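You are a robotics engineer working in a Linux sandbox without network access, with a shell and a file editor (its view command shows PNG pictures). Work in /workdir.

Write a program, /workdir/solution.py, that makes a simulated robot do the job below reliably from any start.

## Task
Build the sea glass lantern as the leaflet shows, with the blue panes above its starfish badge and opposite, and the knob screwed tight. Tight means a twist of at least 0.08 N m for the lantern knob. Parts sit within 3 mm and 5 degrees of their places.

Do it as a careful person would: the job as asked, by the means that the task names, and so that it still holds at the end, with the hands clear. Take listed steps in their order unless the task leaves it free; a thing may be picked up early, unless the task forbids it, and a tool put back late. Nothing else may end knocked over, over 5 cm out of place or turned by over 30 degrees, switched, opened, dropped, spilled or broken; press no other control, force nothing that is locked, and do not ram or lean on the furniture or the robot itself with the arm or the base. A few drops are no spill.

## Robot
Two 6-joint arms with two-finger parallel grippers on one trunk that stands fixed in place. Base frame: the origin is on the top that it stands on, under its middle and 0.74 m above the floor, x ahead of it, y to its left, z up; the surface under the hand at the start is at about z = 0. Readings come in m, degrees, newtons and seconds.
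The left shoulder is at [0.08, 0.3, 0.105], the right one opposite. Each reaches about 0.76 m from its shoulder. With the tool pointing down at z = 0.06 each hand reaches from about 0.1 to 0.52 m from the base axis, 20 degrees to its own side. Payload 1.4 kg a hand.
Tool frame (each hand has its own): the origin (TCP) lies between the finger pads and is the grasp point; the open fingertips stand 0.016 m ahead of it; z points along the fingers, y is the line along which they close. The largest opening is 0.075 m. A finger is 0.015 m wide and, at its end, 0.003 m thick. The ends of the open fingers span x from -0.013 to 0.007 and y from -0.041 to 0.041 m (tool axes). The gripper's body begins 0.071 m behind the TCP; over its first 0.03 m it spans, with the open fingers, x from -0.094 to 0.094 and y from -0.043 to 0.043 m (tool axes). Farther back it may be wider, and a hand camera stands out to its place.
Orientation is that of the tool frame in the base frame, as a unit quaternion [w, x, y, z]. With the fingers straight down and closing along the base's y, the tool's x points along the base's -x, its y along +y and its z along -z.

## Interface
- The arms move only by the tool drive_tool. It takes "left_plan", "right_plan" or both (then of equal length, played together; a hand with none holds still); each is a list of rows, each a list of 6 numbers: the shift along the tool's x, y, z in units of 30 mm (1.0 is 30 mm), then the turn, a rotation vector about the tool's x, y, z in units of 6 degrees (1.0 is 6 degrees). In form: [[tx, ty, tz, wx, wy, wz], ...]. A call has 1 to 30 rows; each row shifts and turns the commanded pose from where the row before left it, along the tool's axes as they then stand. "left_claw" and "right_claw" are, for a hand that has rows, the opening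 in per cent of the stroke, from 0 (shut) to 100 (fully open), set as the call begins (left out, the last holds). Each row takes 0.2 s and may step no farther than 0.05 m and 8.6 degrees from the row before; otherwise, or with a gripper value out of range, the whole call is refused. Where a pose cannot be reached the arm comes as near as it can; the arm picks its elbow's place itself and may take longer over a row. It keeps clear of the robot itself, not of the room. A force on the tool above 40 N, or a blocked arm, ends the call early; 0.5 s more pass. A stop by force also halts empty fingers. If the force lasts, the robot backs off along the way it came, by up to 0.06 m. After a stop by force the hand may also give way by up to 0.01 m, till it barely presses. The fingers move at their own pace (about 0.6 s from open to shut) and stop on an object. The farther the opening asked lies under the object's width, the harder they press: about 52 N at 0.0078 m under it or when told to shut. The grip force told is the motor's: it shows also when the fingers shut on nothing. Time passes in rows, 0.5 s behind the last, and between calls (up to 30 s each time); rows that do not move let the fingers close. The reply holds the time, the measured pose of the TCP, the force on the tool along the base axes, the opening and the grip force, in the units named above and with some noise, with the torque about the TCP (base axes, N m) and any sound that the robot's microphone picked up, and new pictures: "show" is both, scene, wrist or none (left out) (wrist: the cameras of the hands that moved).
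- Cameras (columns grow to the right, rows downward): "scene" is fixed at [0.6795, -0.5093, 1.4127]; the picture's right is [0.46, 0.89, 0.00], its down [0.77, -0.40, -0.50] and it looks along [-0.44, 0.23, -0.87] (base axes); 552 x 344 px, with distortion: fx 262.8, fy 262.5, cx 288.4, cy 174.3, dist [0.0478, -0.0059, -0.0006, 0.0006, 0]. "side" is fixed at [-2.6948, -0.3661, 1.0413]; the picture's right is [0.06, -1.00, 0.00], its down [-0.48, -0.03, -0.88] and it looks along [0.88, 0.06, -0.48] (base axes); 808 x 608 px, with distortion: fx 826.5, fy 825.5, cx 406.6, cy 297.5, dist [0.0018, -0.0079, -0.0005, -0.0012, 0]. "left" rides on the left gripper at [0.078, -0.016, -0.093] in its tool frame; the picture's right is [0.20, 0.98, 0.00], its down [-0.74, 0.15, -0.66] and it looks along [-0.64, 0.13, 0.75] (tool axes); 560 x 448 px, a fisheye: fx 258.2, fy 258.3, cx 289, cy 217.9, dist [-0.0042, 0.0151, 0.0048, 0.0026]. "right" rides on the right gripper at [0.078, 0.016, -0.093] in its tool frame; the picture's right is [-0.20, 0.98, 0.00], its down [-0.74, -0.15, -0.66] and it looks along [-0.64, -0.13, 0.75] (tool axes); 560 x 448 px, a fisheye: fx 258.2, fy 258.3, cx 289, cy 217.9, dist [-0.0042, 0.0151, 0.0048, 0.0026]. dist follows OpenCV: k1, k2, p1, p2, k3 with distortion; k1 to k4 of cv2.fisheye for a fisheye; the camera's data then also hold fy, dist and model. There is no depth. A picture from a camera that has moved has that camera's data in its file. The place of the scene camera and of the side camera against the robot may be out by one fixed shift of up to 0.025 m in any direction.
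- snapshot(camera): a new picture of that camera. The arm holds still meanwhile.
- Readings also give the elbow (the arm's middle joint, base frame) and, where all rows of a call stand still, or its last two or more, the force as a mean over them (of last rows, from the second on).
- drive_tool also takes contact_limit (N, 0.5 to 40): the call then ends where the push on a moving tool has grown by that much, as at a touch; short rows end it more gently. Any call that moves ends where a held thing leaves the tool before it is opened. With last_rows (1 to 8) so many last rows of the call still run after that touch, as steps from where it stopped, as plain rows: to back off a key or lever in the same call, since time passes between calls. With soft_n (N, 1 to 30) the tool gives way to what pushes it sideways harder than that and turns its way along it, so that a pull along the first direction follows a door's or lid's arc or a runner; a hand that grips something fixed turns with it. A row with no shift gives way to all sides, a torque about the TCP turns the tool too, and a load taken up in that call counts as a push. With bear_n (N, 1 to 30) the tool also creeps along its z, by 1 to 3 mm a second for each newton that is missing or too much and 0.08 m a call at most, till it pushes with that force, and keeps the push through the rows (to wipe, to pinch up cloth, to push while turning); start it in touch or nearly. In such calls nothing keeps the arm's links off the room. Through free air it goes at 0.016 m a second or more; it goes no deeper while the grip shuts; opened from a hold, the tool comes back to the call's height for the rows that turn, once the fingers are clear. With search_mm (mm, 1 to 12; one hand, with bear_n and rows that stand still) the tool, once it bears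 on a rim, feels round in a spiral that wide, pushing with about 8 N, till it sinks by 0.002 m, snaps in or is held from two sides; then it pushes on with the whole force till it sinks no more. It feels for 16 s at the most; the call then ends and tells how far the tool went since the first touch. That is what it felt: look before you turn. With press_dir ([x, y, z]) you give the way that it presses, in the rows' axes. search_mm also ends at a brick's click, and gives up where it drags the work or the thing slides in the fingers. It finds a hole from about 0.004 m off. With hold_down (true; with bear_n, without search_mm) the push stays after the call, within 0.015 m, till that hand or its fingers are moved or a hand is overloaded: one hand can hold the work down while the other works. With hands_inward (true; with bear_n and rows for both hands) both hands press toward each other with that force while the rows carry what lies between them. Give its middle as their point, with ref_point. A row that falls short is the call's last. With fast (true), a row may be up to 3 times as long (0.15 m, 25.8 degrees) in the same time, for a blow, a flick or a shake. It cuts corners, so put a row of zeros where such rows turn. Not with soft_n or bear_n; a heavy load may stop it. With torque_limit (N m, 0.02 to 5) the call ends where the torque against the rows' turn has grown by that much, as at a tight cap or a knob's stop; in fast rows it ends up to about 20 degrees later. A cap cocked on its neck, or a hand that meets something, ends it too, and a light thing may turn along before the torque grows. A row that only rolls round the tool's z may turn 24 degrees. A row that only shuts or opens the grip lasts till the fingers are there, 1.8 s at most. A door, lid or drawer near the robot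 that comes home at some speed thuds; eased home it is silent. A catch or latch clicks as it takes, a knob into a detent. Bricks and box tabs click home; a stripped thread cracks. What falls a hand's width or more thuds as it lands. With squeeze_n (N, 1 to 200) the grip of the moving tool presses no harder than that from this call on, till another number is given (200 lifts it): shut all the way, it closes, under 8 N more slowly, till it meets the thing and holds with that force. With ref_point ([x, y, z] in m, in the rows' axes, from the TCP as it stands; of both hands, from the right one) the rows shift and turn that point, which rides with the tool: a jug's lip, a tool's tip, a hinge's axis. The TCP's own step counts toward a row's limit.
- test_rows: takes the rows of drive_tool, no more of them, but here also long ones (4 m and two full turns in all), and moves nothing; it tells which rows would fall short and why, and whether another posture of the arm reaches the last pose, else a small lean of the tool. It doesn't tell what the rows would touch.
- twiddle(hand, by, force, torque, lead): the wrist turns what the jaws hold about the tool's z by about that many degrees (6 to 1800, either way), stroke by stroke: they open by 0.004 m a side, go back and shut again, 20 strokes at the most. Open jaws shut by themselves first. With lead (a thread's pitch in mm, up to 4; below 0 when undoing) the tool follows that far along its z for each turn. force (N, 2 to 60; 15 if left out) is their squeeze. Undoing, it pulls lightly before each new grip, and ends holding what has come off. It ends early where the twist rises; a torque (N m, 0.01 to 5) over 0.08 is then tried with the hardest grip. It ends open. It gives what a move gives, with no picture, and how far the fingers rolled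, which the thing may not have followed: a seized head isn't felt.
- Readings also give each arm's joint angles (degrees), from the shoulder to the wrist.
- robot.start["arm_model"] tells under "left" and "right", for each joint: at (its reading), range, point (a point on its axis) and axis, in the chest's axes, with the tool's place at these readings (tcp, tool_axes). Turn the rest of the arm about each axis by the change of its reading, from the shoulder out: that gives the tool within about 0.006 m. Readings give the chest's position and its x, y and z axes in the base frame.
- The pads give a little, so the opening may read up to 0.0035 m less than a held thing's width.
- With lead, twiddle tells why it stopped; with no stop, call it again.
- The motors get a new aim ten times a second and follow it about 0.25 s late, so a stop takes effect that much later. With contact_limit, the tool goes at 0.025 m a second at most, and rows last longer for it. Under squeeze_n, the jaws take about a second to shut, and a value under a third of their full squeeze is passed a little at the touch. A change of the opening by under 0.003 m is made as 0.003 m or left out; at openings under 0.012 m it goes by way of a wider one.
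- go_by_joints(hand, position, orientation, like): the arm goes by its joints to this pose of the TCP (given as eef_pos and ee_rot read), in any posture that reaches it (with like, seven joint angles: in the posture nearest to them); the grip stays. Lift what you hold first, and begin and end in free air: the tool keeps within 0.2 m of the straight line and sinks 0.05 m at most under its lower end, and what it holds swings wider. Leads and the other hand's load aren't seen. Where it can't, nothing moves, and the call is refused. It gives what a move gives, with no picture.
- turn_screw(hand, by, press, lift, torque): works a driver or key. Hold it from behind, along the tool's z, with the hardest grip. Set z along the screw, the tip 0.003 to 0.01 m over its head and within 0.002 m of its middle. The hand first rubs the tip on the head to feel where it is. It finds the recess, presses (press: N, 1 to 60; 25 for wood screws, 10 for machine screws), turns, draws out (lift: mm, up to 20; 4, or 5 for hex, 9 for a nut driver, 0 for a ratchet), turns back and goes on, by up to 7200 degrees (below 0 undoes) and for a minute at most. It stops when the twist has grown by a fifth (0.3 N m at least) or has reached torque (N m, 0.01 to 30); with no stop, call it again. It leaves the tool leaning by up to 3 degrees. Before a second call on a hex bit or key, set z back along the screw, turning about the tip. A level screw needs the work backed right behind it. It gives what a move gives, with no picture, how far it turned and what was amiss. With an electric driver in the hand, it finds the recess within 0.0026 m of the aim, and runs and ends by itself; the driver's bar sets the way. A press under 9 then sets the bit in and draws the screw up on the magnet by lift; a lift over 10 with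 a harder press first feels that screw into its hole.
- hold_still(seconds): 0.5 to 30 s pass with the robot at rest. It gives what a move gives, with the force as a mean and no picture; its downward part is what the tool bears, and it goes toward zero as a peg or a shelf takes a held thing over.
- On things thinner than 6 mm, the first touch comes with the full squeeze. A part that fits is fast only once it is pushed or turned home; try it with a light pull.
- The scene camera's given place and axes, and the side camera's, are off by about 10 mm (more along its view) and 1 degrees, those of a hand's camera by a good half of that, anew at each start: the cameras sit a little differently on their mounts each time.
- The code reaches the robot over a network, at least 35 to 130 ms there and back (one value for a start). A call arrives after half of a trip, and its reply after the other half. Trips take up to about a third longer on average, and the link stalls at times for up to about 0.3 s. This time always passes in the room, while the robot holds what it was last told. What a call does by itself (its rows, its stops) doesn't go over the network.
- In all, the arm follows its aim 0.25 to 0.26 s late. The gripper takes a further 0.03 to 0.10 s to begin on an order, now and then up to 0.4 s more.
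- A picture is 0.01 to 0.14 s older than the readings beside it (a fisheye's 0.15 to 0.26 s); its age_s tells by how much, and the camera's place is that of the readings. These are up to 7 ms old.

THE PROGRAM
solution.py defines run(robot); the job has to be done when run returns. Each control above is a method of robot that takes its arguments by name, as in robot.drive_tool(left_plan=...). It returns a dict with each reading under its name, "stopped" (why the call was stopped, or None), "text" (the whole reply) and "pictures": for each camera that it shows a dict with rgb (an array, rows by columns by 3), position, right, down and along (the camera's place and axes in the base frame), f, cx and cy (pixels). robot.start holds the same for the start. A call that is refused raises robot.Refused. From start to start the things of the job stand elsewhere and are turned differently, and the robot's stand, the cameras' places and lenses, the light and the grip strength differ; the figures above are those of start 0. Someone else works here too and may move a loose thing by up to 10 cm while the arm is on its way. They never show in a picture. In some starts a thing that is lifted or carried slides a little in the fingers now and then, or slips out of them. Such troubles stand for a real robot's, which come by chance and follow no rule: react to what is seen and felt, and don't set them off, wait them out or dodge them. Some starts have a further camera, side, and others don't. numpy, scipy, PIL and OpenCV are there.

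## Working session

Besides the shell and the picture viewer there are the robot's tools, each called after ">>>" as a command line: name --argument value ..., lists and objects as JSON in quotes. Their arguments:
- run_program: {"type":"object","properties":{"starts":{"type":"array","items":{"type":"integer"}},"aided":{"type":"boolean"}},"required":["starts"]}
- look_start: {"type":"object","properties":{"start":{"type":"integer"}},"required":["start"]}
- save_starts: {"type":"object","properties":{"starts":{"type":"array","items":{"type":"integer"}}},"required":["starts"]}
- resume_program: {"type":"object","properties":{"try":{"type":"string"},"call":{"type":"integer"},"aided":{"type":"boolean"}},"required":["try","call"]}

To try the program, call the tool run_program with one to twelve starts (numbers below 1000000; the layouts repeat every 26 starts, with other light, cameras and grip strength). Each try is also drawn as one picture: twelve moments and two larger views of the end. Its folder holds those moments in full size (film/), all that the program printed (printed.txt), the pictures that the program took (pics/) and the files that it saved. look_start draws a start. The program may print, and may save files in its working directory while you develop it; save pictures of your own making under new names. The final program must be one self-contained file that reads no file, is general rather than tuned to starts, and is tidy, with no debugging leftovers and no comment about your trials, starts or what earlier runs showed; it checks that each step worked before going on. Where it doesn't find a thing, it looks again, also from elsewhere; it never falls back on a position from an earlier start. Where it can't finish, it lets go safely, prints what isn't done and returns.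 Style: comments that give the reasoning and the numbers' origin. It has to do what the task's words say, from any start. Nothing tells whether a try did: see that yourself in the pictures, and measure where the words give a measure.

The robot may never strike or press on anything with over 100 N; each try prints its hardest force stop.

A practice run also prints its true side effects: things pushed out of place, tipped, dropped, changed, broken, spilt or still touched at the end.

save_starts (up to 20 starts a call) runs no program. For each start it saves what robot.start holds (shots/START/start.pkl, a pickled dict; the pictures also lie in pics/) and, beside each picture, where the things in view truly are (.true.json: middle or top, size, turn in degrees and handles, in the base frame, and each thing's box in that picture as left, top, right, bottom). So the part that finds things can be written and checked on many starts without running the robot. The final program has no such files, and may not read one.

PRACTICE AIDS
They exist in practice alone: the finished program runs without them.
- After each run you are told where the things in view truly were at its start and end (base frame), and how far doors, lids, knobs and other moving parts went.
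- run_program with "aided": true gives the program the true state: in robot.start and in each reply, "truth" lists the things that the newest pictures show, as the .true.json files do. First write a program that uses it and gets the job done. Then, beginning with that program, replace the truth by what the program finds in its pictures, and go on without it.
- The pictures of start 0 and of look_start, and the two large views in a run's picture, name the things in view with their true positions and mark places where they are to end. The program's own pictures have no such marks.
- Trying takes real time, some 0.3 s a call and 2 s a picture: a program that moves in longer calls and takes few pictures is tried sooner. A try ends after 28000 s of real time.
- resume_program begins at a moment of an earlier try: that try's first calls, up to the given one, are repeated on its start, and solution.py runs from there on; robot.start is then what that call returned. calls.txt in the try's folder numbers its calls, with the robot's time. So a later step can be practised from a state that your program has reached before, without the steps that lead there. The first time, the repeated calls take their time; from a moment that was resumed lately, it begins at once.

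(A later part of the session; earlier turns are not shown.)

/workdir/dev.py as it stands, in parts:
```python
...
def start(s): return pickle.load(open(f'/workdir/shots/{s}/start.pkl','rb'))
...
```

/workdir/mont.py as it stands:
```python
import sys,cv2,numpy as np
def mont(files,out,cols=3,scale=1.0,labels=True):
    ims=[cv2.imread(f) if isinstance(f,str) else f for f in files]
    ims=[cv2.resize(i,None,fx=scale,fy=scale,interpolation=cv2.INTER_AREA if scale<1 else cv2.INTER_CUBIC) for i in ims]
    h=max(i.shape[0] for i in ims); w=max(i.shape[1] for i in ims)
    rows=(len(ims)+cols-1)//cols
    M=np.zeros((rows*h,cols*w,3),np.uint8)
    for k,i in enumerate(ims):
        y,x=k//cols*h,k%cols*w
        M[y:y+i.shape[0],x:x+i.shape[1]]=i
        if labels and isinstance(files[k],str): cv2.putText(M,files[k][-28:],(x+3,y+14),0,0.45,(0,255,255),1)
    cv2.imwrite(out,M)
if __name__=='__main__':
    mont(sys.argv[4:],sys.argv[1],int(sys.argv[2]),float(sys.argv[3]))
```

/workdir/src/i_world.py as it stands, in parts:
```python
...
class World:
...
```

```bash
cd /workdir && cat src/a_geom.py src/b_shape.py src/e_belief.py src/f_chain.py
```

```text
from contextlib import suppress
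from functools import cached_property, lru_cache

import cv2
import numpy as np
from scipy.linalg import block_diag
from scipy.sparse.csgraph import dijkstra
from scipy.spatial import ConvexHull
from scipy.spatial.transform import Rotation

MM = 0.001
DEG = np.pi / 180
EX, EY, EZ = np.eye(3)


# ----------------------------------------------------------------------------------------------
# Poses. A pose is a 4 x 4 matrix; a twist is (shift, rotation vector).
# ----------------------------------------------------------------------------------------------

def rot(vector):
    return cv2.Rodrigues(np.asarray(vector, float))[0]


def rotvec(R):
    return Rotation.from_matrix(R).as_rotvec()


def pose(position=(0, 0, 0), R=None):
    T = np.eye(4)
    T[:3, 3] = position
    if R is not None:
        T[:3, :3] = R
    return T


def shift(x=0.0, y=0.0, z=0.0):
    return pose((x, y, z))


def spin(degrees, axis=EZ):
    return pose(R=rot(np.asarray(axis) * degrees * DEG))


def inv(T):
    return pose(-T[:3, :3].T @ T[:3, 3], T[:3, :3].T)


def apply(T, points):
    """Points under one pose, or under each of a stack of poses."""
    moved = np.asarray(points, T.dtype) @ np.swapaxes(T[..., :3, :3], -1, -2)
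    return moved + (T[..., None, :3, 3] if np.ndim(points) > 1 else T[..., :3, 3])


def from_twist(twist):
    return pose(twist[:3], rot(twist[3:]))


def to_twist(T):
    return np.r_[T[:3, 3], rotvec(T[:3, :3])]


def adjoint(T):
    """Carries a twist from T's own axes into the axes that T is given in."""
    A = np.zeros((6, 6))
    A[:3, :3] = A[3:, 3:] = T[:3, :3]
    A[:3, 3:] = np.cross(T[:3, 3], T[:3, :3].T).T
    return A


def unit(v):
    v = np.asarray(v, float)
    return v / (np.linalg.norm(v, axis=-1, keepdims=True) + 1e-12)


def wrap(degrees, period=360.0):
    return (degrees + period / 2) % period - period / 2


def heading(v):
    return np.arctan2(v[1], v[0]) / DEG


def angle_between(a, b):
    return np.arccos(np.clip(unit(a) @ unit(b), -1, 1)) / DEG


def blend(A, B, share):
    """The pose that lies this share of the way from A to B."""
    turn = rotvec(B[:3, :3] @ A[:3, :3].T)
    return pose(A[:3, 3] + share * (B[:3, 3] - A[:3, 3]), rot(share * turn) @ A[:3, :3])




# ----------------------------------------------------------------------------------------------
# Shapes: convex solids (for hiding and for collisions) and edges (to be matched in pictures).
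# ----------------------------------------------------------------------------------------------

CORNERS = ((1, 1), (-1, 1), (-1, -1), (1, -1))


class Shape:
    """Built from measures in mm, kept in m. `dark` is the side of an edge known to be darker."""

    def __init__(self, paint="pale", period=90, tilts=(0,), rough=1):
        self.paint = paint              # the colour of the solids added next
        self.period = period            # the turn about z after which it looks the same; 0: round
        self.tilts = tilts              # the turns about x at which it can rest on a table
        self.rough = rough              # how much less exact than usual its measures are
        self.solids = []                # (convex hull, colour)
        self.mantles = []               # round walls, whose outline depends on the view
        self.points, self.tangents, self.dark = (np.zeros((0, 3)) for _ in range(3))
        self.line = np.zeros(0, int)    # which edge each point belongs to
        self.lines = 0
        self.blunt = []                 # the edges that show only where they bound the shape

    def solid(self, corners):
        self.solids.append((ConvexHull(np.array(corners, float) * MM), self.paint))

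    def block(self, x, y, z):
        self.solid([(a, b, c) for a in x for b in y for c in z])

    def drum(self, *rims):
        """A convex round solid through rims given as (radius, z)."""
        a = np.arange(16) * np.pi / 8
        self.solid([(r * np.cos(t), r * np.sin(t), z) for r, z in rims for t in a])

    def tube(self, inner, outer, z):
        for k in range(8):
            a = (k + np.array([0, 0.5, 1])) * np.pi / 4
            wall = [(outer, t) for t in a] + [(inner / np.cos(np.pi / 8), t) for t in a[::2]]
            self.solid([(r * np.cos(t), r * np.sin(t), h) for r, t in wall for h in z])

    def _add(self, points, tangents, dark):
        self.points = np.vstack([self.points, points * MM])
        self.tangents = np.vstack([self.tangents, np.broadcast_to(unit(tangents), points.shape)])
        self.dark = np.vstack([self.dark, np.broadcast_to(dark, points.shape)])
        self.line = np.r_[self.line, np.full(len(points), self.lines)]
        self.lines += 1

    def edge(self, a, b, count, dark=(0, 0, 0)):
        a, b = np.array(a, float), np.array(b, float)
        share = (np.arange(count) + 1.0) / (count + 1)
        self._add(a + share[:, None] * (b - a), b - a, np.array(dark, float))

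    def square(self, half, z, count, at=(0, 0), dark=0):
        """The four sides of a level square; dark is +1 for darker inside, -1 for outside."""
        for k in range(4):
            out, side = rot(EZ * k * np.pi / 2)[:, :2].T
            middle = np.array([*at, z]) + half * out
            self.edge(middle - half * side, middle + half * side, count, -dark * out)

    def rectangle(self, x, y, z):
        for k in (0, 1):
            self.edge((x[0], y[k], z), (x[1], y[k], z), int(x[1] - x[0]) // 12 + 1)
            self.edge((x[k], y[0], z), (x[k], y[1], z), int(y[1] - y[0]) // 12 + 1)

    def uprights(self, half, z, count):
        for x, y in CORNERS:
            self.edge((x * half, y * half, z[0]), (x * half, y * half, z[1]), count)

    def circle(self, radius, z, count, dark=0):
        for a in np.split(np.arange(count) * 2 * np.pi / count, 4):
            out = np.c_[np.cos(a), np.sin(a), 0 * a]
            self._add(radius * out + z * EZ, np.cross(EZ, out), -dark * out)

    def shoulder(self, radius, z, count):
        self.circle(radius, z, count)
        self.blunt += range(self.lines - 4, self.lines)

    def mantle(self, low, high, count):
        """The wall between two rims, each (radius, z)."""
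        self.mantles.append((np.array(low) * MM, np.array(high) * MM, count))

    def include(self, other, T):
        """Adds another shape's solids and straight edges, at pose T."""
        self.solids += [(ConvexHull(apply(T, hull.points)), paint) for hull, paint in other.solids]
        for k in range(other.lines):
            on = other.line == k
            self._add(apply(T, other.points[on]) / MM, other.tangents[on] @ T[:3, :3].T,
                      other.dark[on] @ T[:3, :3].T)

    def finish(self):
        """Packs the solids' planes into arrays, padded with planes that cut nothing."""
        planes = [np.unique(hull.equations.round(7), axis=0) for hull, _ in self.solids]
        self.normals = np.zeros((len(planes), max(map(len, planes)), 3), np.float32)
        self.offsets = np.ones(self.normals.shape[:2], np.float32)
        for k, own in enumerate(planes):
            self.normals[k, :len(own)], self.offsets[k, :len(own)] = own[:, :3], -own[:, 3]
        self.corners = np.vstack([hull.points for hull, _ in self.solids])
        self.low, self.high = self.corners.min(0), self.corners.max(0)
        self.middle = (self.low + self.high) / 2
        self.radius = np.linalg.norm(self.corners - self.middle, axis=1).max()
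        self.loose = self.radius < 0.1      # a part, not the base, a board or the leaflet
        return self

    @cached_property
    def skin(self):
        """Points strewn evenly over the surface, with their normals and colours."""
        triangles = np.vstack([hull.points[hull.simplices] for hull, _ in self.solids])
        normals = np.vstack([hull.equations[:, :3] for hull, _ in self.solids])
        paints = np.concatenate([[list(COLOURS).index(paint)] * hull.nsimplex
                                 for hull, paint in self.solids])
        sides = triangles[:, 1:] - triangles[:, :1]
        area = np.linalg.norm(np.cross(sides[:, 0], sides[:, 1]), axis=1)
        random = np.random.default_rng(0)
        k = random.choice(len(area), 3000, p=area / area.sum())
        points = (random.dirichlet((1, 1, 1), len(k))[:, None] @ triangles[k])[:, 0]
        bare = self.distance(points + 0.2 * MM * normals[k]) > 0
        return points[bare], normals[k][bare], paints[k][bare]

    @cached_property
    def cloud(self):
        """Corners and surface points some 6 mm apart, to be tested against other shapes."""
        points = np.vstack([self.corners, self.points, self.skin[0]])
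        return points[np.unique(np.floor(points / (6 * MM)), axis=0, return_index=True)[1]]

    def resting(self, yaw, tilt):
        """The pose in which it lies on the plane z = 0, with its middle over the origin."""
        T = spin(yaw) @ spin(tilt, EX)
        return shift(*-apply(T, self.middle)[:2], -apply(T, self.corners)[:, 2].min()) @ T

    def edges(self, eye):
        """Points, tangents, dark sides and edge numbers, with the outlines as seen from eye."""
        parts = [(self.points, self.tangents, self.dark, self.line)]
        for k, ((r0, z0), (r1, z1), count) in enumerate(self.mantles):
            # The line of sight grazes a cone where it lies in the cone's tangent plane.
            reach = (r0 + (r1 - r0) * (eye[2] - z0) / (z1 - z0)) / (np.hypot(*eye[:2]) + 1e-9)
            for side in (0, 1) if abs(reach) < 0.9 else ():
                a = np.arctan2(eye[1], eye[0]) + (2 * side - 1) * np.arccos(reach)
                out = np.array([np.cos(a), np.sin(a), 0])
                low, high = r0 * out + z0 * EZ, r1 * out + z1 * EZ
                points = low + np.outer((np.arange(count) + 1.0) / (count + 1), high - low)
                parts.append((points, np.tile(unit(high - low), (count, 1)), points * 0,
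                              np.full(count, self.lines + 2 * k + side)))
        return [np.concatenate(column) for column in zip(*parts)]

    def shows(self, eye, points, line):
        """Which of its own edge points can be made out from eye."""
        behind = points + np.isin(line, self.blunt)[:, None] * 3 * MM * unit(points - eye)
        return ~self.hides(eye, behind, -0.15 * MM)

    def hides(self, eye, points, grow):
        """Which points lie behind or in the shape, grown by `grow`, as seen from eye."""
        rays = points - eye
        share = np.clip(rays @ (self.middle - eye) / (rays * rays).sum(1), 0, 1)
        miss = np.linalg.norm(eye + share[:, None] * rays - self.middle, axis=1)
        near = np.flatnonzero(miss < self.radius + 2 * abs(grow))
        hidden = np.zeros(len(points), bool)
        if len(near):
            room = (self.offsets + grow - self.normals @ eye).astype(np.float32)[..., None]
            slope = self.normals @ rays[near].T.astype(np.float32)
            slope[slope == 0] = 1e-12
            cut = room / slope
            enter = np.maximum(np.where(slope < 0, cut, 0).max(1), 0)
            leave = np.minimum(np.where(slope > 0, cut, 1).min(1), 1)
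            hidden[near] = (enter < leave).any(0)
        return hidden

    def distance(self, points):
        """A lower bound of each point's distance from the shape; below zero inside."""
        gaps = self.normals @ points.T.astype(np.float32) - self.offsets[..., None]
        return gaps.max(1).min(0)


# ----------------------------------------------------------------------------------------------
# What is believed: one Kalman filter over the arm's faults and the poses of all things.
# ----------------------------------------------------------------------------------------------

def spread(shift_mm, turn_deg):
    """The covariance of a twist, from standard deviations (one, or one for each axis)."""
    sigma = np.r_[np.full(3, MM) * shift_mm, np.full(3, DEG) * turn_deg]
    return np.diag(sigma ** 2)


class Belief:
    def __init__(self):
        self.cov = np.zeros((0, 0))
        self.members = []

    def add(self, member, cov):
        self.members.append(member)
        self.cov = block_diag(self.cov, cov)
        return slice(len(self.cov) - len(cov), len(self.cov))

    def relation(self, frame, thing):
        """The thing's pose in a frame (None: the table's), and how the state bears on it."""
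        if frame is None:
            return thing.pose(), thing.gain()
        T = inv(frame.pose()) @ thing.pose()
        return T, thing.gain() - adjoint(inv(T)) @ frame.gain()

    def learn(self, gain, info, pull):
        """Takes in a measurement of gain @ state, given in information form."""
        PH = self.cov @ gain.T
        K = PH @ np.linalg.inv(np.eye(len(info)) + info @ gain @ PH)
        step = K @ pull
        self.cov -= K @ info @ PH.T
        self.cov = (self.cov + self.cov.T) / 2
        for member in self.members:
            member.nudge(step[member.slot])


class Thing:
    """A pose that rides on a parent (None: the table), with a shape."""

    def __init__(self, belief, name, shape, parent=None, local=np.eye(4), cov=np.zeros((6, 6))):
        self.belief, self.name, self.shape = belief, name, shape
        self.parent, self.local = parent, local
        self.slot = belief.add(self, cov)

    def nudge(self, step):
        self.local = self.local @ from_twist(step)

    def pose(self):
        return self.local if self.parent is None else self.parent.pose() @ self.local

    def gain(self):
        if self.parent is None:
            H = np.zeros((6, len(self.belief.cov)))
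        else:
            H = adjoint(inv(self.local)) @ self.parent.gain()
        H[:, self.slot] += np.eye(6)
        return H

    def put(self, parent, local, cov):
        """Forgets where the thing was."""
        self.parent, self.local = parent, local
        self.belief.cov[self.slot, :] = self.belief.cov[:, self.slot] = 0
        self.loosen(cov)

    def loosen(self, cov):
        self.belief.cov[self.slot, self.slot] += cov

    def turn(self, T):
        """Takes other axes for a thing that looks the same in them."""
        self.local, A, P = self.local @ T, adjoint(inv(T)), self.belief.cov
        P[self.slot, :] = A @ P[self.slot, :]
        P[:, self.slot] = P[:, self.slot] @ A.T

    def hand_over(self, parent):
        """Lets the thing ride on another parent from now on."""
        self.local, H = self.belief.relation(parent, self)
        self.parent = parent
        P = self.belief.cov
        P[self.slot, :] = H @ P
        P[:, self.slot] = P @ H.T

    def confine(self, frame, local, cov):
        """Learns that the thing lies at `local` in a frame, within cov."""
        T, H = self.belief.relation(frame, self)
        info = np.linalg.inv(cov)
        self.belief.learn(H, info, info @ to_twist(inv(T) @ local))


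# ----------------------------------------------------------------------------------------------
# The arm's chain. "Read" joint angles are the motors'; "true" ones include the arm's faults.
# ----------------------------------------------------------------------------------------------

def reading_pose(reply, hand):
    w, x, y, z = reply[hand + "_ee_rot"]
    return pose(reply[hand + "_eef_pos"], Rotation.from_quat([x, y, z, w]).as_matrix())


class Chain:
    def __init__(self, start, hand):
        model, chest = start["arm_model"][hand], np.array(start["chest position"])
        self.hand = hand
        self.used = [k for k, (low, high) in enumerate(model["range"]) if high > low]
        self.zero, self.limits, axes, points = (np.array(model[key], float)[self.used]
                                                for key in ("at", "range", "axis", "point"))
        self.axes, self.points = unit(axes), points + chest
        self.tool = pose(model["tcp"] + chest,
                         Rotation.from_matrix(np.transpose(model["tool_axes"])).as_matrix())
        self.screws = np.zeros((6, 4, 4))
        self.screws[:, :3, :3] = np.cross(np.eye(3), self.axes[:, None])
        self.screws[:, :3, 3] = np.cross(self.points, self.axes)

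    def links(self, q, mount=np.eye(4)):
        """For joint angles (..., 6): the tool's pose, and each joint's point and axis."""
        a = ((q - self.zero) * DEG)[..., None, None]
        T = np.eye(4) + np.sin(a) * self.screws + (1 - np.cos(a)) * (self.screws @ self.screws)
        T[..., 0, :, :] = mount @ T[..., 0, :, :]
        for k in range(1, 6):
            T[..., k, :, :] = T[..., k - 1, :, :] @ T[..., k, :, :]
        points = (T[..., :3, :3] @ self.points[..., None])[..., 0] + T[..., :3, 3]
        return T[..., 5, :, :] @ self.tool, points, (T[..., :3, :3] @ self.axes[..., None])[..., 0]

    def jacobian(self, q, mount=np.eye(4)):
        """The tool's pose, and its shift and turn along the table's axes per degree."""
        T, points, axes = self.links(q, mount)
        J = np.concatenate([np.cross(axes, T[..., None, :3, 3] - points), axes], -1)
        return T, np.swapaxes(J, -1, -2) * DEG

    def solve(self, targets, q, mount=np.eye(4), limits=None):
        """Joint angles for a stack of poses, from a first guess, and which poses were reached."""
        low, high = (self.limits if limits is None else limits).T
        q = np.broadcast_to(q, (len(targets), 6)).copy()
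        scale = np.array([1, 1, 1, 0.2, 0.2, 0.2])      # a turn counts by the hand's length
        active = np.arange(len(q))
        for _ in range(25):
            T, J = self.jacobian(q[active], mount)
            turn = targets[active, :3, :3] @ np.swapaxes(T[:, :3, :3], 1, 2)
            miss = np.c_[targets[active, :3, 3] - T[:, :3, 3], rotvec(turn)] * scale
            far = np.abs(miss).max(1) > 0.02 * MM
            active, miss, J = active[far], miss[far], J[far] * scale[:, None]
            if not len(active):
                break
            Jt = np.swapaxes(J, 1, 2)
            step = np.linalg.solve(Jt @ J + 1e-9 * np.eye(6), Jt @ miss[..., None])[..., 0]
            step *= 25 / np.maximum(np.abs(step).max(1, keepdims=True), 25)
            q[active] = np.clip(q[active] + step, low, high)
        return q, ~np.isin(np.arange(len(q)), active)

    def read(self, reply):
        """The joint angles, sharpened by the tool's pose, which is told with finer digits."""
        q = np.array(reply[self.hand + "_joint angles"])[self.used]
        T, J = self.jacobian(q)
        told = reading_pose(reply, self.hand)
        miss = np.r_[told[:3, 3] - T[:3, 3], rotvec(told[:3, :3] @ T[:3, :3].T)]
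        W = np.linalg.inv(spread(0.1, 0.05))
        return q + np.linalg.solve(J.T @ W @ J + np.eye(6) / 0.05 ** 2, J.T @ W @ miss)


class Tool:
    """The tool's true frame. Its unknowns: the twist of the arm's mount; for each joint an offset,
    a scale error and a sag under gravity; and a rest that changes as the joints move (play)."""
    PLAY = np.array([0.1, 0.1, 0.12, 0.15, 0.15, 0.15])     # degrees

    def __init__(self, belief, chain, q):
        self.belief, self.chain, self.q = belief, chain, q
        self.mount, self.faults = np.eye(4), np.zeros(24)
        self.foot = pose(chain.points[0])
        sigma = np.r_[[1.8] * 6, [0.3] * 6, 0, 0.1, 0.12, 0.4, 0.4, 0, self.PLAY]
        self.slot = belief.add(self, block_diag(spread(3, 0.7), np.diag(sigma ** 2)))
        self.known = None

    def nudge(self, step):
        self.mount = self.mount @ self.foot @ from_twist(step[:6]) @ inv(self.foot)
        self.faults = self.faults + step[6:]
        self.known = None

    def terms(self, q):
        """What each of a joint's four faults is multiplied with: (..., 4, 6)."""
        T, points, axes = self.chain.links(q)
        # Rough masses: 1 kg at the elbow, 0.6 kg at the wrist, 1.1 kg in the hand.
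        masses = [(1.0, points[..., 2, :], 2), (0.6, points[..., 3, :], 3),
                  (1.1, apply(T, (-0.044, 0, -0.12)), 6)]
        torque = sum(9.8 * m * np.cross(axes, at[..., None, :] - points)[..., 2] * (np.arange(6) < n)
                     for m, at, n in masses)
        one = np.ones_like(torque)
        return np.stack([one, (q - self.chain.zero) * DEG, -torque, one], -2)

    def bend(self, q):
        """True minus read joint angles."""
        return (self.terms(q) * self.faults.reshape(4, 6)).sum(-2)

    def stand_at(self, q):
        """The joints now read q. The play is forgotten over some 15 degrees of travel."""
        keep = np.exp(-np.abs(q - self.q) / 15 - np.abs(q - self.q).max() / 60)
        play = slice(self.slot.stop - 6, self.slot.stop)
        P = self.belief.cov
        P[play, :] *= keep[:, None]
        P[:, play] *= keep
        P[play, play] += np.diag((1 - keep ** 2) * self.PLAY ** 2)
        self.faults[-6:] *= keep
        self.q, self.known = q, None

    def pose_at(self, q):
        return self.chain.links(q + self.bend(q), self.mount)[0]

    def pose(self):
        if self.known is None:
            self.known = self.pose_at(self.q)
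        return self.known

    def gain(self):
        T, J = self.chain.jacobian(self.q + self.bend(self.q), self.mount)
        J = block_diag(T[:3, :3].T, T[:3, :3].T) @ J
        H = np.zeros((6, len(self.belief.cov)))
        H[:, self.slot] = np.hstack([adjoint(inv(T) @ self.mount @ self.foot)]
                                    + [J * term for term in self.terms(self.q)])
        return H
```

```bash
cd /workdir && cat t5.py t8.py; ls exp; ls runs | tail -20; nproc; free -g
```

```text
"""offline: plans the whole job on true layouts"""
from feas import *
class K: pass
def setup(s):
    w,pl=tworld(s)
    j=Job.__new__(Job);j.world=w;j.planner=pl;j.kit=k=K();j.random=np.random.default_rng(0)
    j.arm=K();j.arm.planner=pl;j.mover=Mover(w,j.arm)
    by=lambda n:[t for t in w.things if t.name.endswith(n)]
    k.base=by('base')[0];k.holder=by('holder')[0];k.candle=by('candle')[0];k.frame=by('frame')[0];k.roof=by('roof')[0];k.knob=by('knob')[0];k.posts=by('post');k.panes=by('pane')
    k.racks={'post':by('post board')[0],'pane':by('pane board')[0]}
    w.floors=[(k.base,(.068,.068),.032)]+[(b,(.13,.12),.008) for b in k.racks.values()]
    return j
def do(j,thing,h,seat,q0):
    w,pl=j.world,j.planner
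    for leg in range(4):
        t0=time.time()
        nv=len(pl.vantages(thing,.04))
        hold,goal=j.choose(thing,h,seat,0);t1=time.time()
        wa,qa,rb=j.mover.aside(thing.pose()@hold,h.open);ra=len(wa)*.0075
        r=pl.path(q0,qa,h.open,None,.01)
        qb=pl.solve((shift(z=h.lift)@thing.pose()@hold)[None])[0][0]
        thing.parent=w.hand;thing.local=inv(hold)
        cost,let=rate_seat(pl,thing,goal,h,hold[None]);goal.local=goal.local@turns_of(thing.shape)[cost.argmin()]
        qc=j.mover.over(thing,goal,(0,0),.02);up=(pl.tool.pose_at(qc)@inv(hold))[2,3]-goal.pose()[2,3]-goal.clear
        r2=pl.path(qb,qc,h.width,(thing.shape,inv(hold)),.01)
        thing.parent=goal.frame;thing.local=goal.local
        _,q0,rc=j.mover.aside(shift(z=let[cost.argmin(),0])@thing.pose()@hold,h.open)
        print('      vant %d,%d paths'%(nv,len(pl.vantages(thing,.04))),r and len(r),r2 and len(r2),'room %.1f %.1f %.1f up %.0f letgo %.0f t %.1f %.1f'%(ra/MM,rb/MM,rc/MM,up/MM,let[cost.argmin(),0]/MM,t1-t0,time.time()-t1),'!!!'*bool(not r or not r2 or rb<0))
        if goal is seat: return q0
if __name__=='__main__':
  for s in map(int,sys.argv[2:]):
    print('== layout',s)
    j=setup(s);q0=j.world.tool.q
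    for thing,h,seat in j.steps():
        try:
            if sys.argv[1]=='all' or any(n in thing.name for n in sys.argv[1].split(',')): q0=do(j,thing,h,seat,q0)
        except Trouble as e: print('  !!!',e)
        thing.parent=seat.frame;thing.local=seat.local
    j.sweep()
"""offline: Kit from the stored survey pictures, then plans the job"""
from t5 import *
import dev
class FakeArm:
    def __init__(s,w,pl,V): s.world,s.planner,s.tool,s.V,s.opening=w,pl,w.tool,V,.008
    def follow(s,*a,**k): pass
    def claw(s,o): return 0
    def travel(s,*a,**k):
        if not s.V: raise Trouble('no more')
    def look(s,*d):
        v=s.V.pop(0);s.world.note(v['l']);shot=s.world.shot({'pictures':{'right':v['meta']}});s.world.observe(shot);return shot
def boot(s):
    st=start(s);w=World(st);pl=Planner(w,st)
    j=Job.__new__(Job);j.world=w;j.planner=pl;j.random=np.random.default_rng(0)
    j.arm=FakeArm(w,pl,[v for v in load(f'runs/007_start{s}') if v['hand']=='right']);j.mover=Mover(w,j.arm)
    p=dev.debug;dev.debug=lambda *a:None
    j.kit=Kit(w,j.arm);dev.debug=p
    return j
if __name__=='__main__':
  for s in map(int,sys.argv[2:]):
    print('== layout',s)
    j=boot(s);q0=j.world.tool.q
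    for thing,h,seat in j.steps():
        try:
            if sys.argv[1]=='all' or any(n in thing.name for n in sys.argv[1].split(',')):
                print(thing.name,thing.pose()[:3,2:].T.ravel());q0=do(j,thing,h,seat,q0)
        except Trouble as e: print('  !!!',e)
        thing.parent=seat.frame;thing.local=seat.local
x1.py
x10.py
x2.py
x3.py
x4.py
x5.py
x6.py
x7.py
x8.py
x9.py
011_start1
012_start1
013_start1
014_start1
014_start2
015_start1
016_start1
017_start1
018_start1
019_start1
020_start1
021_start27
021_start29
021_start30
021_start36
022_start1
023_start27
023_start29
023_start30
023_start36
2
               total        used        free      shared  buff/cache   available
Mem:               3           0           3           0           0           3
Swap:              0           0           0
```

```bash
cd /workdir && cat feas.py | head -60 && grep -n "ST \|=====\|TROUBLE\|TRIAL\|choose\|grip miss" runs/021_start36/log.txt | sed -n 1,140p | cut -c1-150
```

```text
from dev import *
SHP={'lantern base':base_shape(),'lantern post board':board_shape(POST_RACKS),'lantern pane board':board_shape(PANE_RACKS),'lantern post':post_shape(),'blue mosaic pane':pane_shape('blue'),'green mosaic pane':pane_shape('green'),'lantern top frame':frame_shape(),'lantern roof':roof_shape(),'brass candle holder':holder_shape(),'battery candle':candle_shape(),'lantern knob':knob_shape()}
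def tworld(s):
    st=start(s);w=World(st)
    seen=[]
    for t in truth(s):
        if t['name'] not in SHP or any(n==t['name'] and np.linalg.norm(np.subtract(c,t['centre']))<.01 for n,c in seen): continue
        seen.append((t['name'],t['centre']))
        sh=SHP[t['name']];T=sh.resting(t['yaw'],t['tilt']);T=shift(*t['centre'][:2],0 if not sh.loose else t['centre'][2]-apply(T,sh.middle)[2])@T
        w.add(t['name'],sh,None,T,spread(1,1))
    w.add('leaflet',leaflet_shape(),None,shift(0.5,-0.09-0.07*(s%26 in(4,22)),0)@spin(-45),spread(1,1))
    return w,Planner(w,st)
def grip_az(az,tilt,point,side=0): return shift(*point)@spin(az)@spin(side,EX)@spin(180-tilt,EY)
if __name__=='__main__':
  for s in (1,4):
    w,pl=tworld(s)
    base=[t for t in w.things if t.name=='lantern base'][0];B=base.pose()
    print('layout',s,'left',reading_pose(start(s),'left')[:3,3])
    tilts=np.arange(-60,75,7.5)
    print(' '*28+''.join('%5.0f'%t for t in tilts))
    def row(n,Ts,ign,op=0.02):
        q,ok=pl.solve(np.array(Ts));c=pl.clearance(q,op,pl.obstacles(ign))
        print('%-28s'%n+''.join(('%3.0f%s '%(min(x,99),'x' if y<0.002 else ' ')) if o else '  .  ' for o,x,y in zip(ok,pl.spare(q),c)))
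    for t in w.things:
        if 'pane' in t.name and 'board' not in t.name:
            for az in (0,180):
                row('pane %.2f %.2f az%d'%(*t.pose()[:2,3],az-45),[t.pose()@grip_az(az,x,(0,0,0.084)) for x in tilts],[t])
    for k in range(4):
        for az in (0,180):
          for up in (0.1,):
            T=B@spin(90*k)@shift(0,-0.048,0.032+up)
            row('slot%d az%d up%.1f'%(k,wrap(heading(T[:3,0])+az),up),[T@grip_az(az,x,(0,0,0.084)) for x in tilts],[])
    for t in w.things:
        if t.name=='lantern post':
            for az in (0,90):
                row('post %.2f %.2f az%d'%(*t.pose()[:2,3],az-45),[shift(z=0.0)@t.pose()@grip_az(az,x,(0,0,0.1)) for x in tilts],[t],0.036)
    for az in (-45,-15,15,45,75): row('knob az%d'%az,[grip_az(az,x,(*B[:2,3],0.205)) for x in tilts],[])
72:===== candle holder
88:choose candle holder cost 1.8 tilt 0 height 24 goal 1 [ 0.   -0.    1.    0.39 -0.17  0.03]
95:grip miss [-1.03 -1.48  0.86]
104:TROUBLE the candle holder slipped out of the fingers
136:choose candle holder cost 7.5 tilt 20 height 29 goal 1 [ 0.    0.    1.    0.39 -0.17  0.03]
140:TROUBLE the candle holder is not where it was
173:choose candle holder cost 5.9 tilt 0 height 28 goal 1 [ 0.    0.    1.    0.39 -0.17  0.03]
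180:grip miss [ 0.41 -0.56 -0.3 ]
188:ST arrive [-0.7 -1.1 24.8] [ 2.9 -1.6 -0. ] sd [0.3 0.2 0.3]
189:TRIAL [0. 0.]
192:ST hover [-1.3 -0.2 13.2] [ 1.2 -0.4  0.1] sd [0.2 0.2 0.2]
194:ST nudge 8 [0.4 2.5 7. ] [ 0.5 -0.3  0. ] sd [0.4 0.3 0.4]
196:ST nudge 8 [0.6 0.2 6.4] [ 0.3 -0.1 -0.2] sd [0.4 0.3 0.4]
198:ST nudge 4 [ 0.3 -0.1  4.4] [ 0.3 -0.2 -0.1] sd [0.5 0.3 0.5]
200:ST nudge 0 [1.2 0.6 1.9] [ 0.1 -0.2 -0.1] sd [0.5 0.3 0.5]
203:ST down -1 [-0.2  0.1 -0.5] [ 0.3 -0.2 -0. ] sd [0.2 0.2 0.2]
207:ST left [-0.5 -0.2 -0.2] [-0.  -0.2  0. ] sd [0.4 0.2 0.5]
209:===== candle
224:choose candle cost 0.5 tilt 0 height 39 goal 1 [-0.    0.    1.    0.39 -0.17  0.03]
231:grip miss [ 0.11  0.9  -0.08]
239:ST arrive [-2.4  0.1 39.7] [ 0.4 -2.8 -0.1] sd [0.3 0.3 0.4]
240:TRIAL [0. 0.]
243:ST hover [ 1.6  0.7 27.3] [ 0.2 -1.6 -0. ] sd [0.2 0.2 0.3]
245:ST nudge 21 [-0.4 -0.5 20.7] [ 0.1 -0.4 -0.2] sd [0.3 0.3 0.4]
247:ST nudge 17 [-0.1  0.4 17.2] [ 0.1  0.  -0.1] sd [0.4 0.3 0.4]
249:ST nudge 13 [ 0.8 -0.7 13.2] [ 0.1  0.5 -0.3] sd [0.4 0.3 0.5]
252:ST down -1 [0.2 0.3 0. ] [-0.1 -0.1 -0. ] sd [0.2 0.2 0.3]
256:ST left [-1.   0.3 -0.5] [0.3 0.5 0. ] sd [0.5 0.3 0.5]
258:===== post
259:choose post cost 7.6 tilt 62 height 80 goal 1 [ 0.    0.    1.    0.46 -0.17  0.01]
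266:grip miss [ 0.58 -0.18 -2.92]
275:ST arrive [-0.1  1.1 35.4] [ 2.8 -1.8 -0.4] sd [0.7 0.2 0.2]
276:TRIAL [0. 0.]
279:ST hover [ 0.5  1.4 24.4] [ 1.2 -0.9 -0. ] sd [0.6 0.2 0.2]
281:ST nudge 19 [ 2.   0.1 20.2] [ 0.8 -0.6 -0.3] sd [0.6 0.3 0.3]
283:ST nudge 19 [-0.   0.  19.5] [ 0.7 -0.5 -0.1] sd [0.7 0.3 0.4]
285:ST nudge 15 [ 0.1  1.1 16.4] [ 0.5 -0.2  0. ] sd [0.7 0.4 0.5]
287:ST nudge 11 [-0.4  1.7 13.3] [0.4 0.2 0.2] sd [0.7 0.4 0.5]
290:ST down -1 [0.4 1.5 1.4] [0.6 0.1 0. ] sd [0.6 0.2 0.2]
294:ST left [0.1 0.3 0.1] [0.1 0.  0. ] sd [0.9 0.3 0.2]
296:===== post
297:choose post cost 8.1 tilt 52 height 101 goal 1 [ 0.    0.    1.    0.39 -0.1   0.01]
304:grip miss [ 0.76 -0.34 -2.62]
313:ST arrive [ 2.9 -1.4 34.5] [ 2.6 -1.3 -0.7] sd [0.4 0.2 0.2]
314:TRIAL [0. 0.]
317:ST hover [ 0.5  0.9 24. ] [ 0.8 -0.5 -0. ] sd [0.4 0.2 0.2]
319:ST nudge 19 [ 0.1  1.6 21.8] [ 0.4 -0.3  0.1] sd [0.5 0.2 0.4]
321:ST nudge 19 [ 0.5 -1.4 18.3] [-0.1 -0.1 -0.2] sd [0.5 0.3 0.4]
323:ST nudge 19 [-0.4  0.6 18.9] [ 0.  -0.1  0. ] sd [0.5 0.3 0.5]
325:ST nudge 19 [ 0.5  0.3 20.1] [ 0.1 -0.2 -0.1] sd [0.5 0.4 0.5]
327:ST nudge 15 [ 0.1 -0.3 16. ] [-0.4 -0.1 -0.1] sd [0.6 0.4 0.6]
329:ST nudge 11 [ 0.5  0.7 11.1] [-1.   0.1 -0.1] sd [0.6 0.4 0.6]
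332:ST down -1 [0.6 2.8 6.9] [ 0.5 -0.1 -0.3] sd [0.4 0.2 0.1]
336:ST left [ 0.1 -0.6  0.1] [-0.5  0.1 -0.1] sd [1.  0.3 0.2]
338:===== post
339:choose post cost 5.5 tilt 38 height 73 goal 1 [ 0.    0.    1.    0.39 -0.24  0.01]
345:TROUBLE the arm cannot go straight there
389:choose post cost 6.5 tilt 40 height 83 goal 1 [ 0.    0.    1.    0.39 -0.24  0.01]
396:grip miss [-4.01  0.2  -2.64]
399:TROUBLE the arm cannot go straight there
403:ST arrive [ 4.8 -1.8 35.1] [ 0.5 -2.8 -0.2] sd [0.6 0.5 0.4]
407:ST arrive [ 0.8  1.  38.3] [ 1.3 -1.6 -0.2] sd [0.5 0.3 0.3]
408:TRIAL [0. 0.]
411:ST hover [ 0.4  0.5 24.3] [ 0.6 -0.5  0. ] sd [0.4 0.3 0.3]
413:ST nudge 18 [ 0.2  1.  19.1] [ 0.4 -0.2 -0. ] sd [0.5 0.3 0.4]
415:ST nudge 18 [ 1.4  0.5 18. ] [ 0.4 -0.1 -0.2] sd [0.5 0.4 0.5]
417:ST nudge 18 [-0.9 -0.4 15.2] [ 0.1  0.3 -0.1] sd [0.5 0.4 0.5]
419:ST nudge 18 [-1.5 -0.4 16.4] [ 0.1  0.2 -0.1] sd [0.5 0.4 0.6]
421:ST nudge 14 [-0.3  0.6 15.3] [ 0.3  0.1 -0. ] sd [0.6 0.5 0.6]
423:ST nudge 10 [ 3.1  1.8 16. ] [ 0.6 -0.3 -0.1] sd [0.6 0.5 0.7]
424:TRIAL [0. 0.]
427:ST hover [-1.4 -0.3 20.2] [ 0.1 -0.1 -0.1] sd [0.4 0.3 0.3]
429:ST nudge 18 [-2.4 -2.9 16.4] [-0.2  0.4 -0.3] sd [0.5 0.4 0.4]
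431:ST nudge 18 [ 3.7  3.4 23.4] [ 0.7 -0.7 -0.1] sd [0.6 0.6 0.7]
432:TRIAL [1.25 0.  ]
435:ST hover [ 0.4 -0.6 18.8] [-0.  -0.   0.1] sd [0.4 0.3 0.3]
437:ST nudge 18 [-1.1 -0.9 16.6] [-0.2  0.3  0.1] sd [0.5 0.3 0.3]
439:ST nudge 18 [ 5.   2.4 25.1] [ 0.7 -0.9  0. ] sd [0.5 0.5 0.5]
440:TRIAL [-1.25  0.  ]
443:ST hover [-2.  -1.6 20.4] [-0.  -0.1 -0. ] sd [0.4 0.3 0.3]
445:ST nudge 18 [-3.4 -1.5 18.2] [-0.2  0.2  0.1] sd [0.5 0.3 0.4]
447:ST nudge 18 [-1.1  0.6 20.3] [ 0.1 -0.2  0.2] sd [0.5 0.4 0.5]
449:ST nudge 18 [-0.1  1.1 19.5] [ 0.2 -0.2  0.2] sd [0.5 0.4 0.5]
451:ST nudge 18 [-2.1 -0.9 13.6] [-0.1  0.4  0.1] sd [0.6 0.5 0.6]
453:ST nudge 14 [ 3.6  3.9 19.4] [ 0.7 -0.6  0. ] sd [0.7 0.6 0.8]
454:TRIAL [0.   1.25]
457:ST hover [ 0.4  0.  23.1] [ 0.2 -0.4 -0.1] sd [0.4 0.3 0.3]
459:ST nudge 18 [ 0.2  0.1 20.1] [-0.1 -0.2 -0. ] sd [0.5 0.3 0.4]
461:ST nudge 18 [-1.6  0.4 15.5] [-0.5  0.3  0.2] sd [0.5 0.4 0.5]
463:ST nudge 18 [ 0.2  2.  19.7] [-0.1 -0.1  0.1] sd [0.6 0.5 0.6]
465:ST nudge 18 [-2.7 -0.9 12.2] [-0.7  0.7  0.1] sd [0.6 0.6 0.7]
467:ST nudge 14 [ 1.2  2.1 17.3] [-0.1 -0.   0. ] sd [0.7 0.6 0.8]
468:TRIAL [ 0.   -1.25]
471:ST hover [-2.2 -0.1 19.1] [0.2 0.1 0.6] sd [0.4 0.3 0.3]
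473:ST nudge 18 [-1.9 -1.5 17.7] [0.1 0.3 0.4] sd [0.5 0.3 0.3]
475:ST nudge 18 [ 3.3  0.5 24. ] [ 0.8 -0.7  0.2] sd [0.5 0.4 0.5]
476:TRIAL [1.25 1.25]
479:ST hover [ 2.2 -0.5 25.6] [ 0.4 -0.6 -0.2] sd [0.4 0.3 0.3]
481:ST nudge 18 [ 2.6  1.3 18.8] [ 0.1 -0.3 -0.1] sd [0.5 0.4 0.5]
483:ST nudge 18 [ 0.3  0.6 16.5] [-0.2  0.1 -0. ] sd [0.5 0.4 0.6]
485:ST nudge 18 [ 1.9  2.1 20.7] [ 0.3 -0.4 -0. ] sd [0.5 0.5 0.6]
486:TRIAL [-1.25 -1.25]
489:ST hover [-2.2 -2.3 20.5] [ 0.   0.  -0.1] sd [0.4 0.3 0.2]
491:ST nudge 18 [-3.1 -2.7 19.1] [-0.   0.1 -0. ] sd [0.5 0.4 0.4]
493:ST nudge 18 [-0.3 -0.7 20.1] [ 0.3 -0.2 -0.1] sd [0.5 0.4 0.6]
495:ST nudge 18 [-2.  -1.6 16.8] [-0.   0.2 -0. ] sd [0.5 0.5 0.6]
497:ST nudge 18 [ 0.  -0.1 19.2] [ 0.3 -0.2 -0.1] sd [0.6 0.5 0.7]
499:ST nudge 14 [-1.3 -0.8 13.5] [-0.2  0.3 -0. ] sd [0.6 0.5 0.7]
501:ST nudge 10 [-2.4 -1.8  8.8] [-0.3  0.8 -0.1] sd [0.6 0.6 0.8]
504:ST down -1 [-0.9 -0.1  0.7] [ 0.   0.4 -0. ] sd [0.4 0.3 0.2]
508:ST left [-1.3  0.8  0. ] [0.1 1.2 0.1] sd [0.7 0.4 0.3]
552:choose post cost 6.4 tilt 42 height 83 goal 1 [ 0.    0.    1.    0.39 -0.24  0.01]
559:grip miss [ 0.67 -0.54 -1.3 ]
567:ST arrive [ 1.  -0.3 37.9] [ 2.8 -3.  -0.6] sd [0.5 0.2 0.2]
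568:TRIAL [0. 0.]
571:ST hover [ 0.5  2.1 25.1] [ 1.4 -1.   0. ] sd [0.5 0.2 0.2]
573:ST nudge 19 [ 0.2 -0.3 19.7] [ 0.8 -0.4 -0.2] sd [0.5 0.3 0.3]
575:ST nudge 15 [-0.6 -0.1 17.3] [ 0.5 -0.  -0.1] sd [0.5 0.3 0.3]
577:ST nudge 11 [-0.3  2.7 16.2] [ 0.6  1.1 -0.2] sd [0.6 0.5 0.5]
578:TRIAL [0. 0.]
581:ST hover [ 1.9  0.6 24.4] [ 0.8 -1.  -0.2] sd [0.4 0.2 0.1]
583:ST nudge 19 [-1.7 -0.5 18.6] [ 0.1 -0.3  0. ] sd [0.5 0.3 0.3]
585:ST nudge 19 [ 1.4  0.9 20.6] [ 0.3 -0.5 -0.2] sd [0.5 0.3 0.4]
587:ST nudge 19 [-1.3 -0.7 19.6] [ 0.2 -0.4 -0.1] sd [0.6 0.4 0.5]
589:ST nudge 19 [ 0.8 -0.3 18.2] [ 0.  -0.3 -0.2] sd [0.6 0.4 0.5]
591:ST nudge 15 [-0.7  0.4 16.2] [-0.4  0.1  0. ] sd [0.6 0.5 0.6]
593:ST nudge 11 [ 0.5 -0.3 10.2] [-1.1  0.7 -0.1] sd [0.6 0.5 0.6]
596:ST down -1 [ 0.4 -0.4  0. ] [-0.2  0.  -0. ] sd [0.4 0.1 0.1]
600:ST left [ 0.  -0.8  0.6] [-0.7  0.2 -0.3] sd [1.  0.3 0.3]
602:===== post
603:choose post cost 5.1 tilt 30 height 73 goal 1 [ 0.   -0.    1.    0.32 -0.17  0.01]
606:TROUBLE a move was refused (row 1 steps farther than a row can; nothing moved)
650:choose post cost 5.6 tilt 36 height 73 goal 1 [ 0.   -0.    1.    0.32 -0.17  0.01]
657:grip miss [-0.74 -0.99 -1.73]
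666:ST arrive [ 1.7  2.  40.1] [ 4.7 -2.1 -0.3] sd [0.4 0.2 0.2]
667:TRIAL [0. 0.]
670:ST hover [-1.4  1.  25.8] [ 1.5 -0.7  0.4] sd [0.4 0.2 0.2]
672:ST nudge 19 [-0.1  0.3 19.3] [ 0.2 -0.1  0. ] sd [0.5 0.3 0.4]
674:ST nudge 15 [ 0.9 -0.1 15.1] [-0.7  0.3 -0.1] sd [0.5 0.4 0.5]
676:ST nudge 11 [ 0.  -0.3 12.1] [-1.2  0.6 -0. ] sd [0.5 0.4 0.5]
```

```bash
cd /workdir && sed -n '339,346p;389,400p;602,607p' runs/021_start36/log.txt | cut -c1-170; awk '$1>=122 && $1<=126 || $1>=140 && $1<=147 || $1>=225 && $1<=227 {print $1, $3,$4,$5,$6,$7,$8," | ",$9,$10,$11,$12,$13,$14}' runs/021_start36/state.txt; grep -n -B6 "cannot go straight" runs/021_start30/log.txt | cut -c1-150 | head -30; grep -n "out of reach" runs/021_start29/log.txt | head -3 | cut -c1-260; python -c "
from dev import *
w=World(start(1));print(w.chain.limits.T,w.chain.points)"
```

```text
choose post cost 5.5 tilt 38 height 73 goal 1 [ 0.    0.    1.    0.39 -0.24  0.01]
  #123 t281 rows 0 sync=1 F [ 2.  1. -0.] w 42.2/0 dq [ 0.1  0.2  0.  -0.5  0.4  0.5] 
  #124 t285 rows 18 right_c=56.0 F [-7.  0. -3.] w 42.2/0 dq [-0.1 -0.8  1.3 -1.3 -0.6 -1. ] 
   L51  board 0.48 post 0.75(2.4) post 0.95(5.8)
  #125 t287 rows 7  F [-8.  1. -2.] w 42.2/0 dq [-0.  -0.9  1.7 -1.6  0.3  0.3] 
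   L52  board 0.77(1.8) post 0.94(1.2) post 0.95(3.2)
TROUBLE the arm cannot go straight there
  #126 t288 rows 2 right_c=56.3 F [-8.  1. -2.] w 42.2/0 dq [-0.  -0.9  1.7 -1.6  0.3  0.3] 
choose post cost 6.5 tilt 40 height 83 goal 1 [ 0.    0.    1.    0.39 -0.24  0.01]
  #140 t319 rows 0 sync=1 F [ 2. -0.  2.] w 42.2/0 dq [-0.2  0.2 -0.3  0.3 -0.5 -0.7] 
  #141 t323 rows 13 right_c=56.0 F [-7.  0. -2.] w 42.2/0 dq [-0.  -0.3  0.4  0.3 -0.6  0.6] 
   L59  board 0.77 post 0.85 post 0.96(6.4)
  #142 t325 rows 7  F [-8.  0. -3.] w 42.2/0 dq [ 0.1 -0.5  0.6 -0.8  0.4  0.4] 
   L60  board 0.88(1.1) post 0.83(1.4) post 0.99(1.0)
  #143 t327 rows 7  F [-7.  1. -2.] w 42.2/0 dq [ 0.  -0.1 -0.2 -0.5  0.4  0.4] 
grip miss [-4.01  0.2  -2.64]
  #144 t328 rows 4  F [ 4.  0. -1.] w 42.2/0 dq [ 0.1  0.7 -0.8  0.2  0.   0. ] 
  #145 t330 rows 6 right_c=0 squeeze=200 F [-5.  0. -2.] w 17.2/54 dq [ 0.1  0.7 -1.5  0.4 -0.   0. ] 
TROUBLE the arm cannot go straight there
  #146 t331 rows 0 sync=1 F [ 7. -1.  2.] w 17.2/54 dq [ 0.1  0.1  0.1 -0.3 -0.   0. ] 
===== post
choose post cost 5.1 tilt 30 height 73 goal 1 [ 0.   -0.    1.    0.32 -0.17  0.01]
  #226 t476 rows 0 sync=1 F [-3.  1. -2.] w 42.2/0 dq [ 0.1  0.   0.2 -0.3  0.4  0.7] 
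  #227 t477 rows 0 sync=1 F [1. 1. 1.] w 42.2/0 dq [ 0.1  0.   0.  -0.   0.1  0.1] 
TROUBLE a move was refused (row 1 steps farther than a row can; nothing moved)
  #228 t478 rows 2 right_c=56.3 F [0. 1. 0.] w 42.2/0 dq [ 0.1  0.   0.  -0.   0.1  0.1] 
122 21.178 -17.764 125.06 21.766 71.917 -13.487  |  21.067 -18.017 125.067 22.265 71.499 -13.943
123 21.182 -17.777 125.067 21.776 71.916 -13.485  |  21.067 -18.017 125.067 22.265 71.499 -13.943
124 -3.68 42.507 47.882 57.311 115.827 35.749  |  -3.604 43.295 46.59 58.61 116.4 36.728
125 -6.056 51.652 38.694 59.263 113.008 35.187  |  -6.041 52.566 36.976 60.892 112.732 34.846
126 -6.055 51.672 38.665 59.277 113.011 35.186  |  -6.041 52.566 36.976 60.892 112.732 34.846
140 23.742 13.61 71.661 81.862 101.399 42.874  |  23.928 13.427 71.966 81.574 101.866 43.527
141 -3.112 40.96 50.371 55.021 117.509 35.898  |  -3.083 41.293 50.006 54.733 118.104 35.284
142 -5.405 49.896 40.182 58.073 114.317 34.78  |  -5.504 50.349 39.535 58.899 113.896 34.377
143 -6.802 54.231 36.299 56.777 113.257 33.554  |  -6.851 54.321 36.527 57.261 112.896 33.12
144 -6.805 54.182 37.27 57.188 113.308 33.606  |  -6.886 53.502 38.096 56.999 113.292 33.585
145 -6.804 54.213 36.565 57.434 113.26 33.605  |  -6.886 53.502 38.096 56.999 113.292 33.585
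146 -6.832 53.597 38.183 56.702 113.266 33.587  |  -6.886 53.502 38.096 56.999 113.292 33.585
147 -6.096 48.208 42.281 53.179 115.695 32.586  |  -6.029 47.501 43.06 52.13 116.304 32.048
225 -5.324 -11.76 115.347 47.01 60.427 -42.234  |  -5.545 -11.737 115.083 47.357 60.033 -42.95
226 -5.401 -11.719 115.29 47.036 60.397 -42.262  |  -5.545 -11.737 115.083 47.357 60.033 -42.95
227 -5.335 -11.717 115.294 47.017 60.483 -42.187  |  -5.401 -11.719 115.29 47.036 60.397 -42.262
389-   L53  roof 0.71(2.4) board 0.84 post 0.86 post 0.88 post 0.80 post 0.85(10.0)
390-  #145 t386 rows 8  F [-6.  0. -1.] w 42.9/0 dq [-0.1 -0.6  0.7 -1.   0.2  0.4] 
391-   L54  roof 0.91 board 0.69 post 0.89 post 0.90 post 0.92 post 0.89
392-  #146 t388 rows 6  F [-8.  1. -1.] w 42.9/0 dq [ 0.1 -0.6  0.9 -1.1  0.6  0.3] 
393-grip miss [ 0.1   0.48 -0.99]
394-  #147 t391 rows 6 right_c=0 squeeze=200 F [-6.  1.  1.] w 17.1/58 dq [ 0.1 -0.8  1.1 -1.4  0.5  0.2] 
395:TROUBLE the arm cannot go straight there
206:  #65 t160 rows 8 right_c=85.3 F [1. 1. 2.] w 64.1/0 dq [ 14.2  25.3 -22.4  12.5  11.7   3.2] right hand out of reach, approached as far as the arm can: row 2 (row 2: the arm would meet the robot's body; short by 0.005 m and
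208:  #66 t162 rows 13  F [0. 2. 2.] w 64.1/0 dq [ 11.3  28.3 -27.2  18.5   9.8  -1.7] right hand out of reach, approached as far as the arm can: row 10 (row 10: the arm would meet the robot's body; short by 0.011 m a
210:  #67 t168 rows 25  F [2. 1. 2.] w 64.1/0 dq [  9.7  26.2 -28.4  23.8   8.3  -3.3] right hand out of reach, approached as far as the arm can: row 23 (row 23: the arm would meet the robot's body; short by 0.004 m a
[[-148.  -88.    2.  -88.    2. -118.]
 [ 173.  118.  175.   88.  178.  118.]] [[ 0.06  -0.3    0.064]
 [ 0.08  -0.3    0.105]
 [ 0.191 -0.299  0.344]
 [ 0.442 -0.298  0.371]
 [ 0.482 -0.298  0.297]
 [ 0.443 -0.298  0.262]]
```

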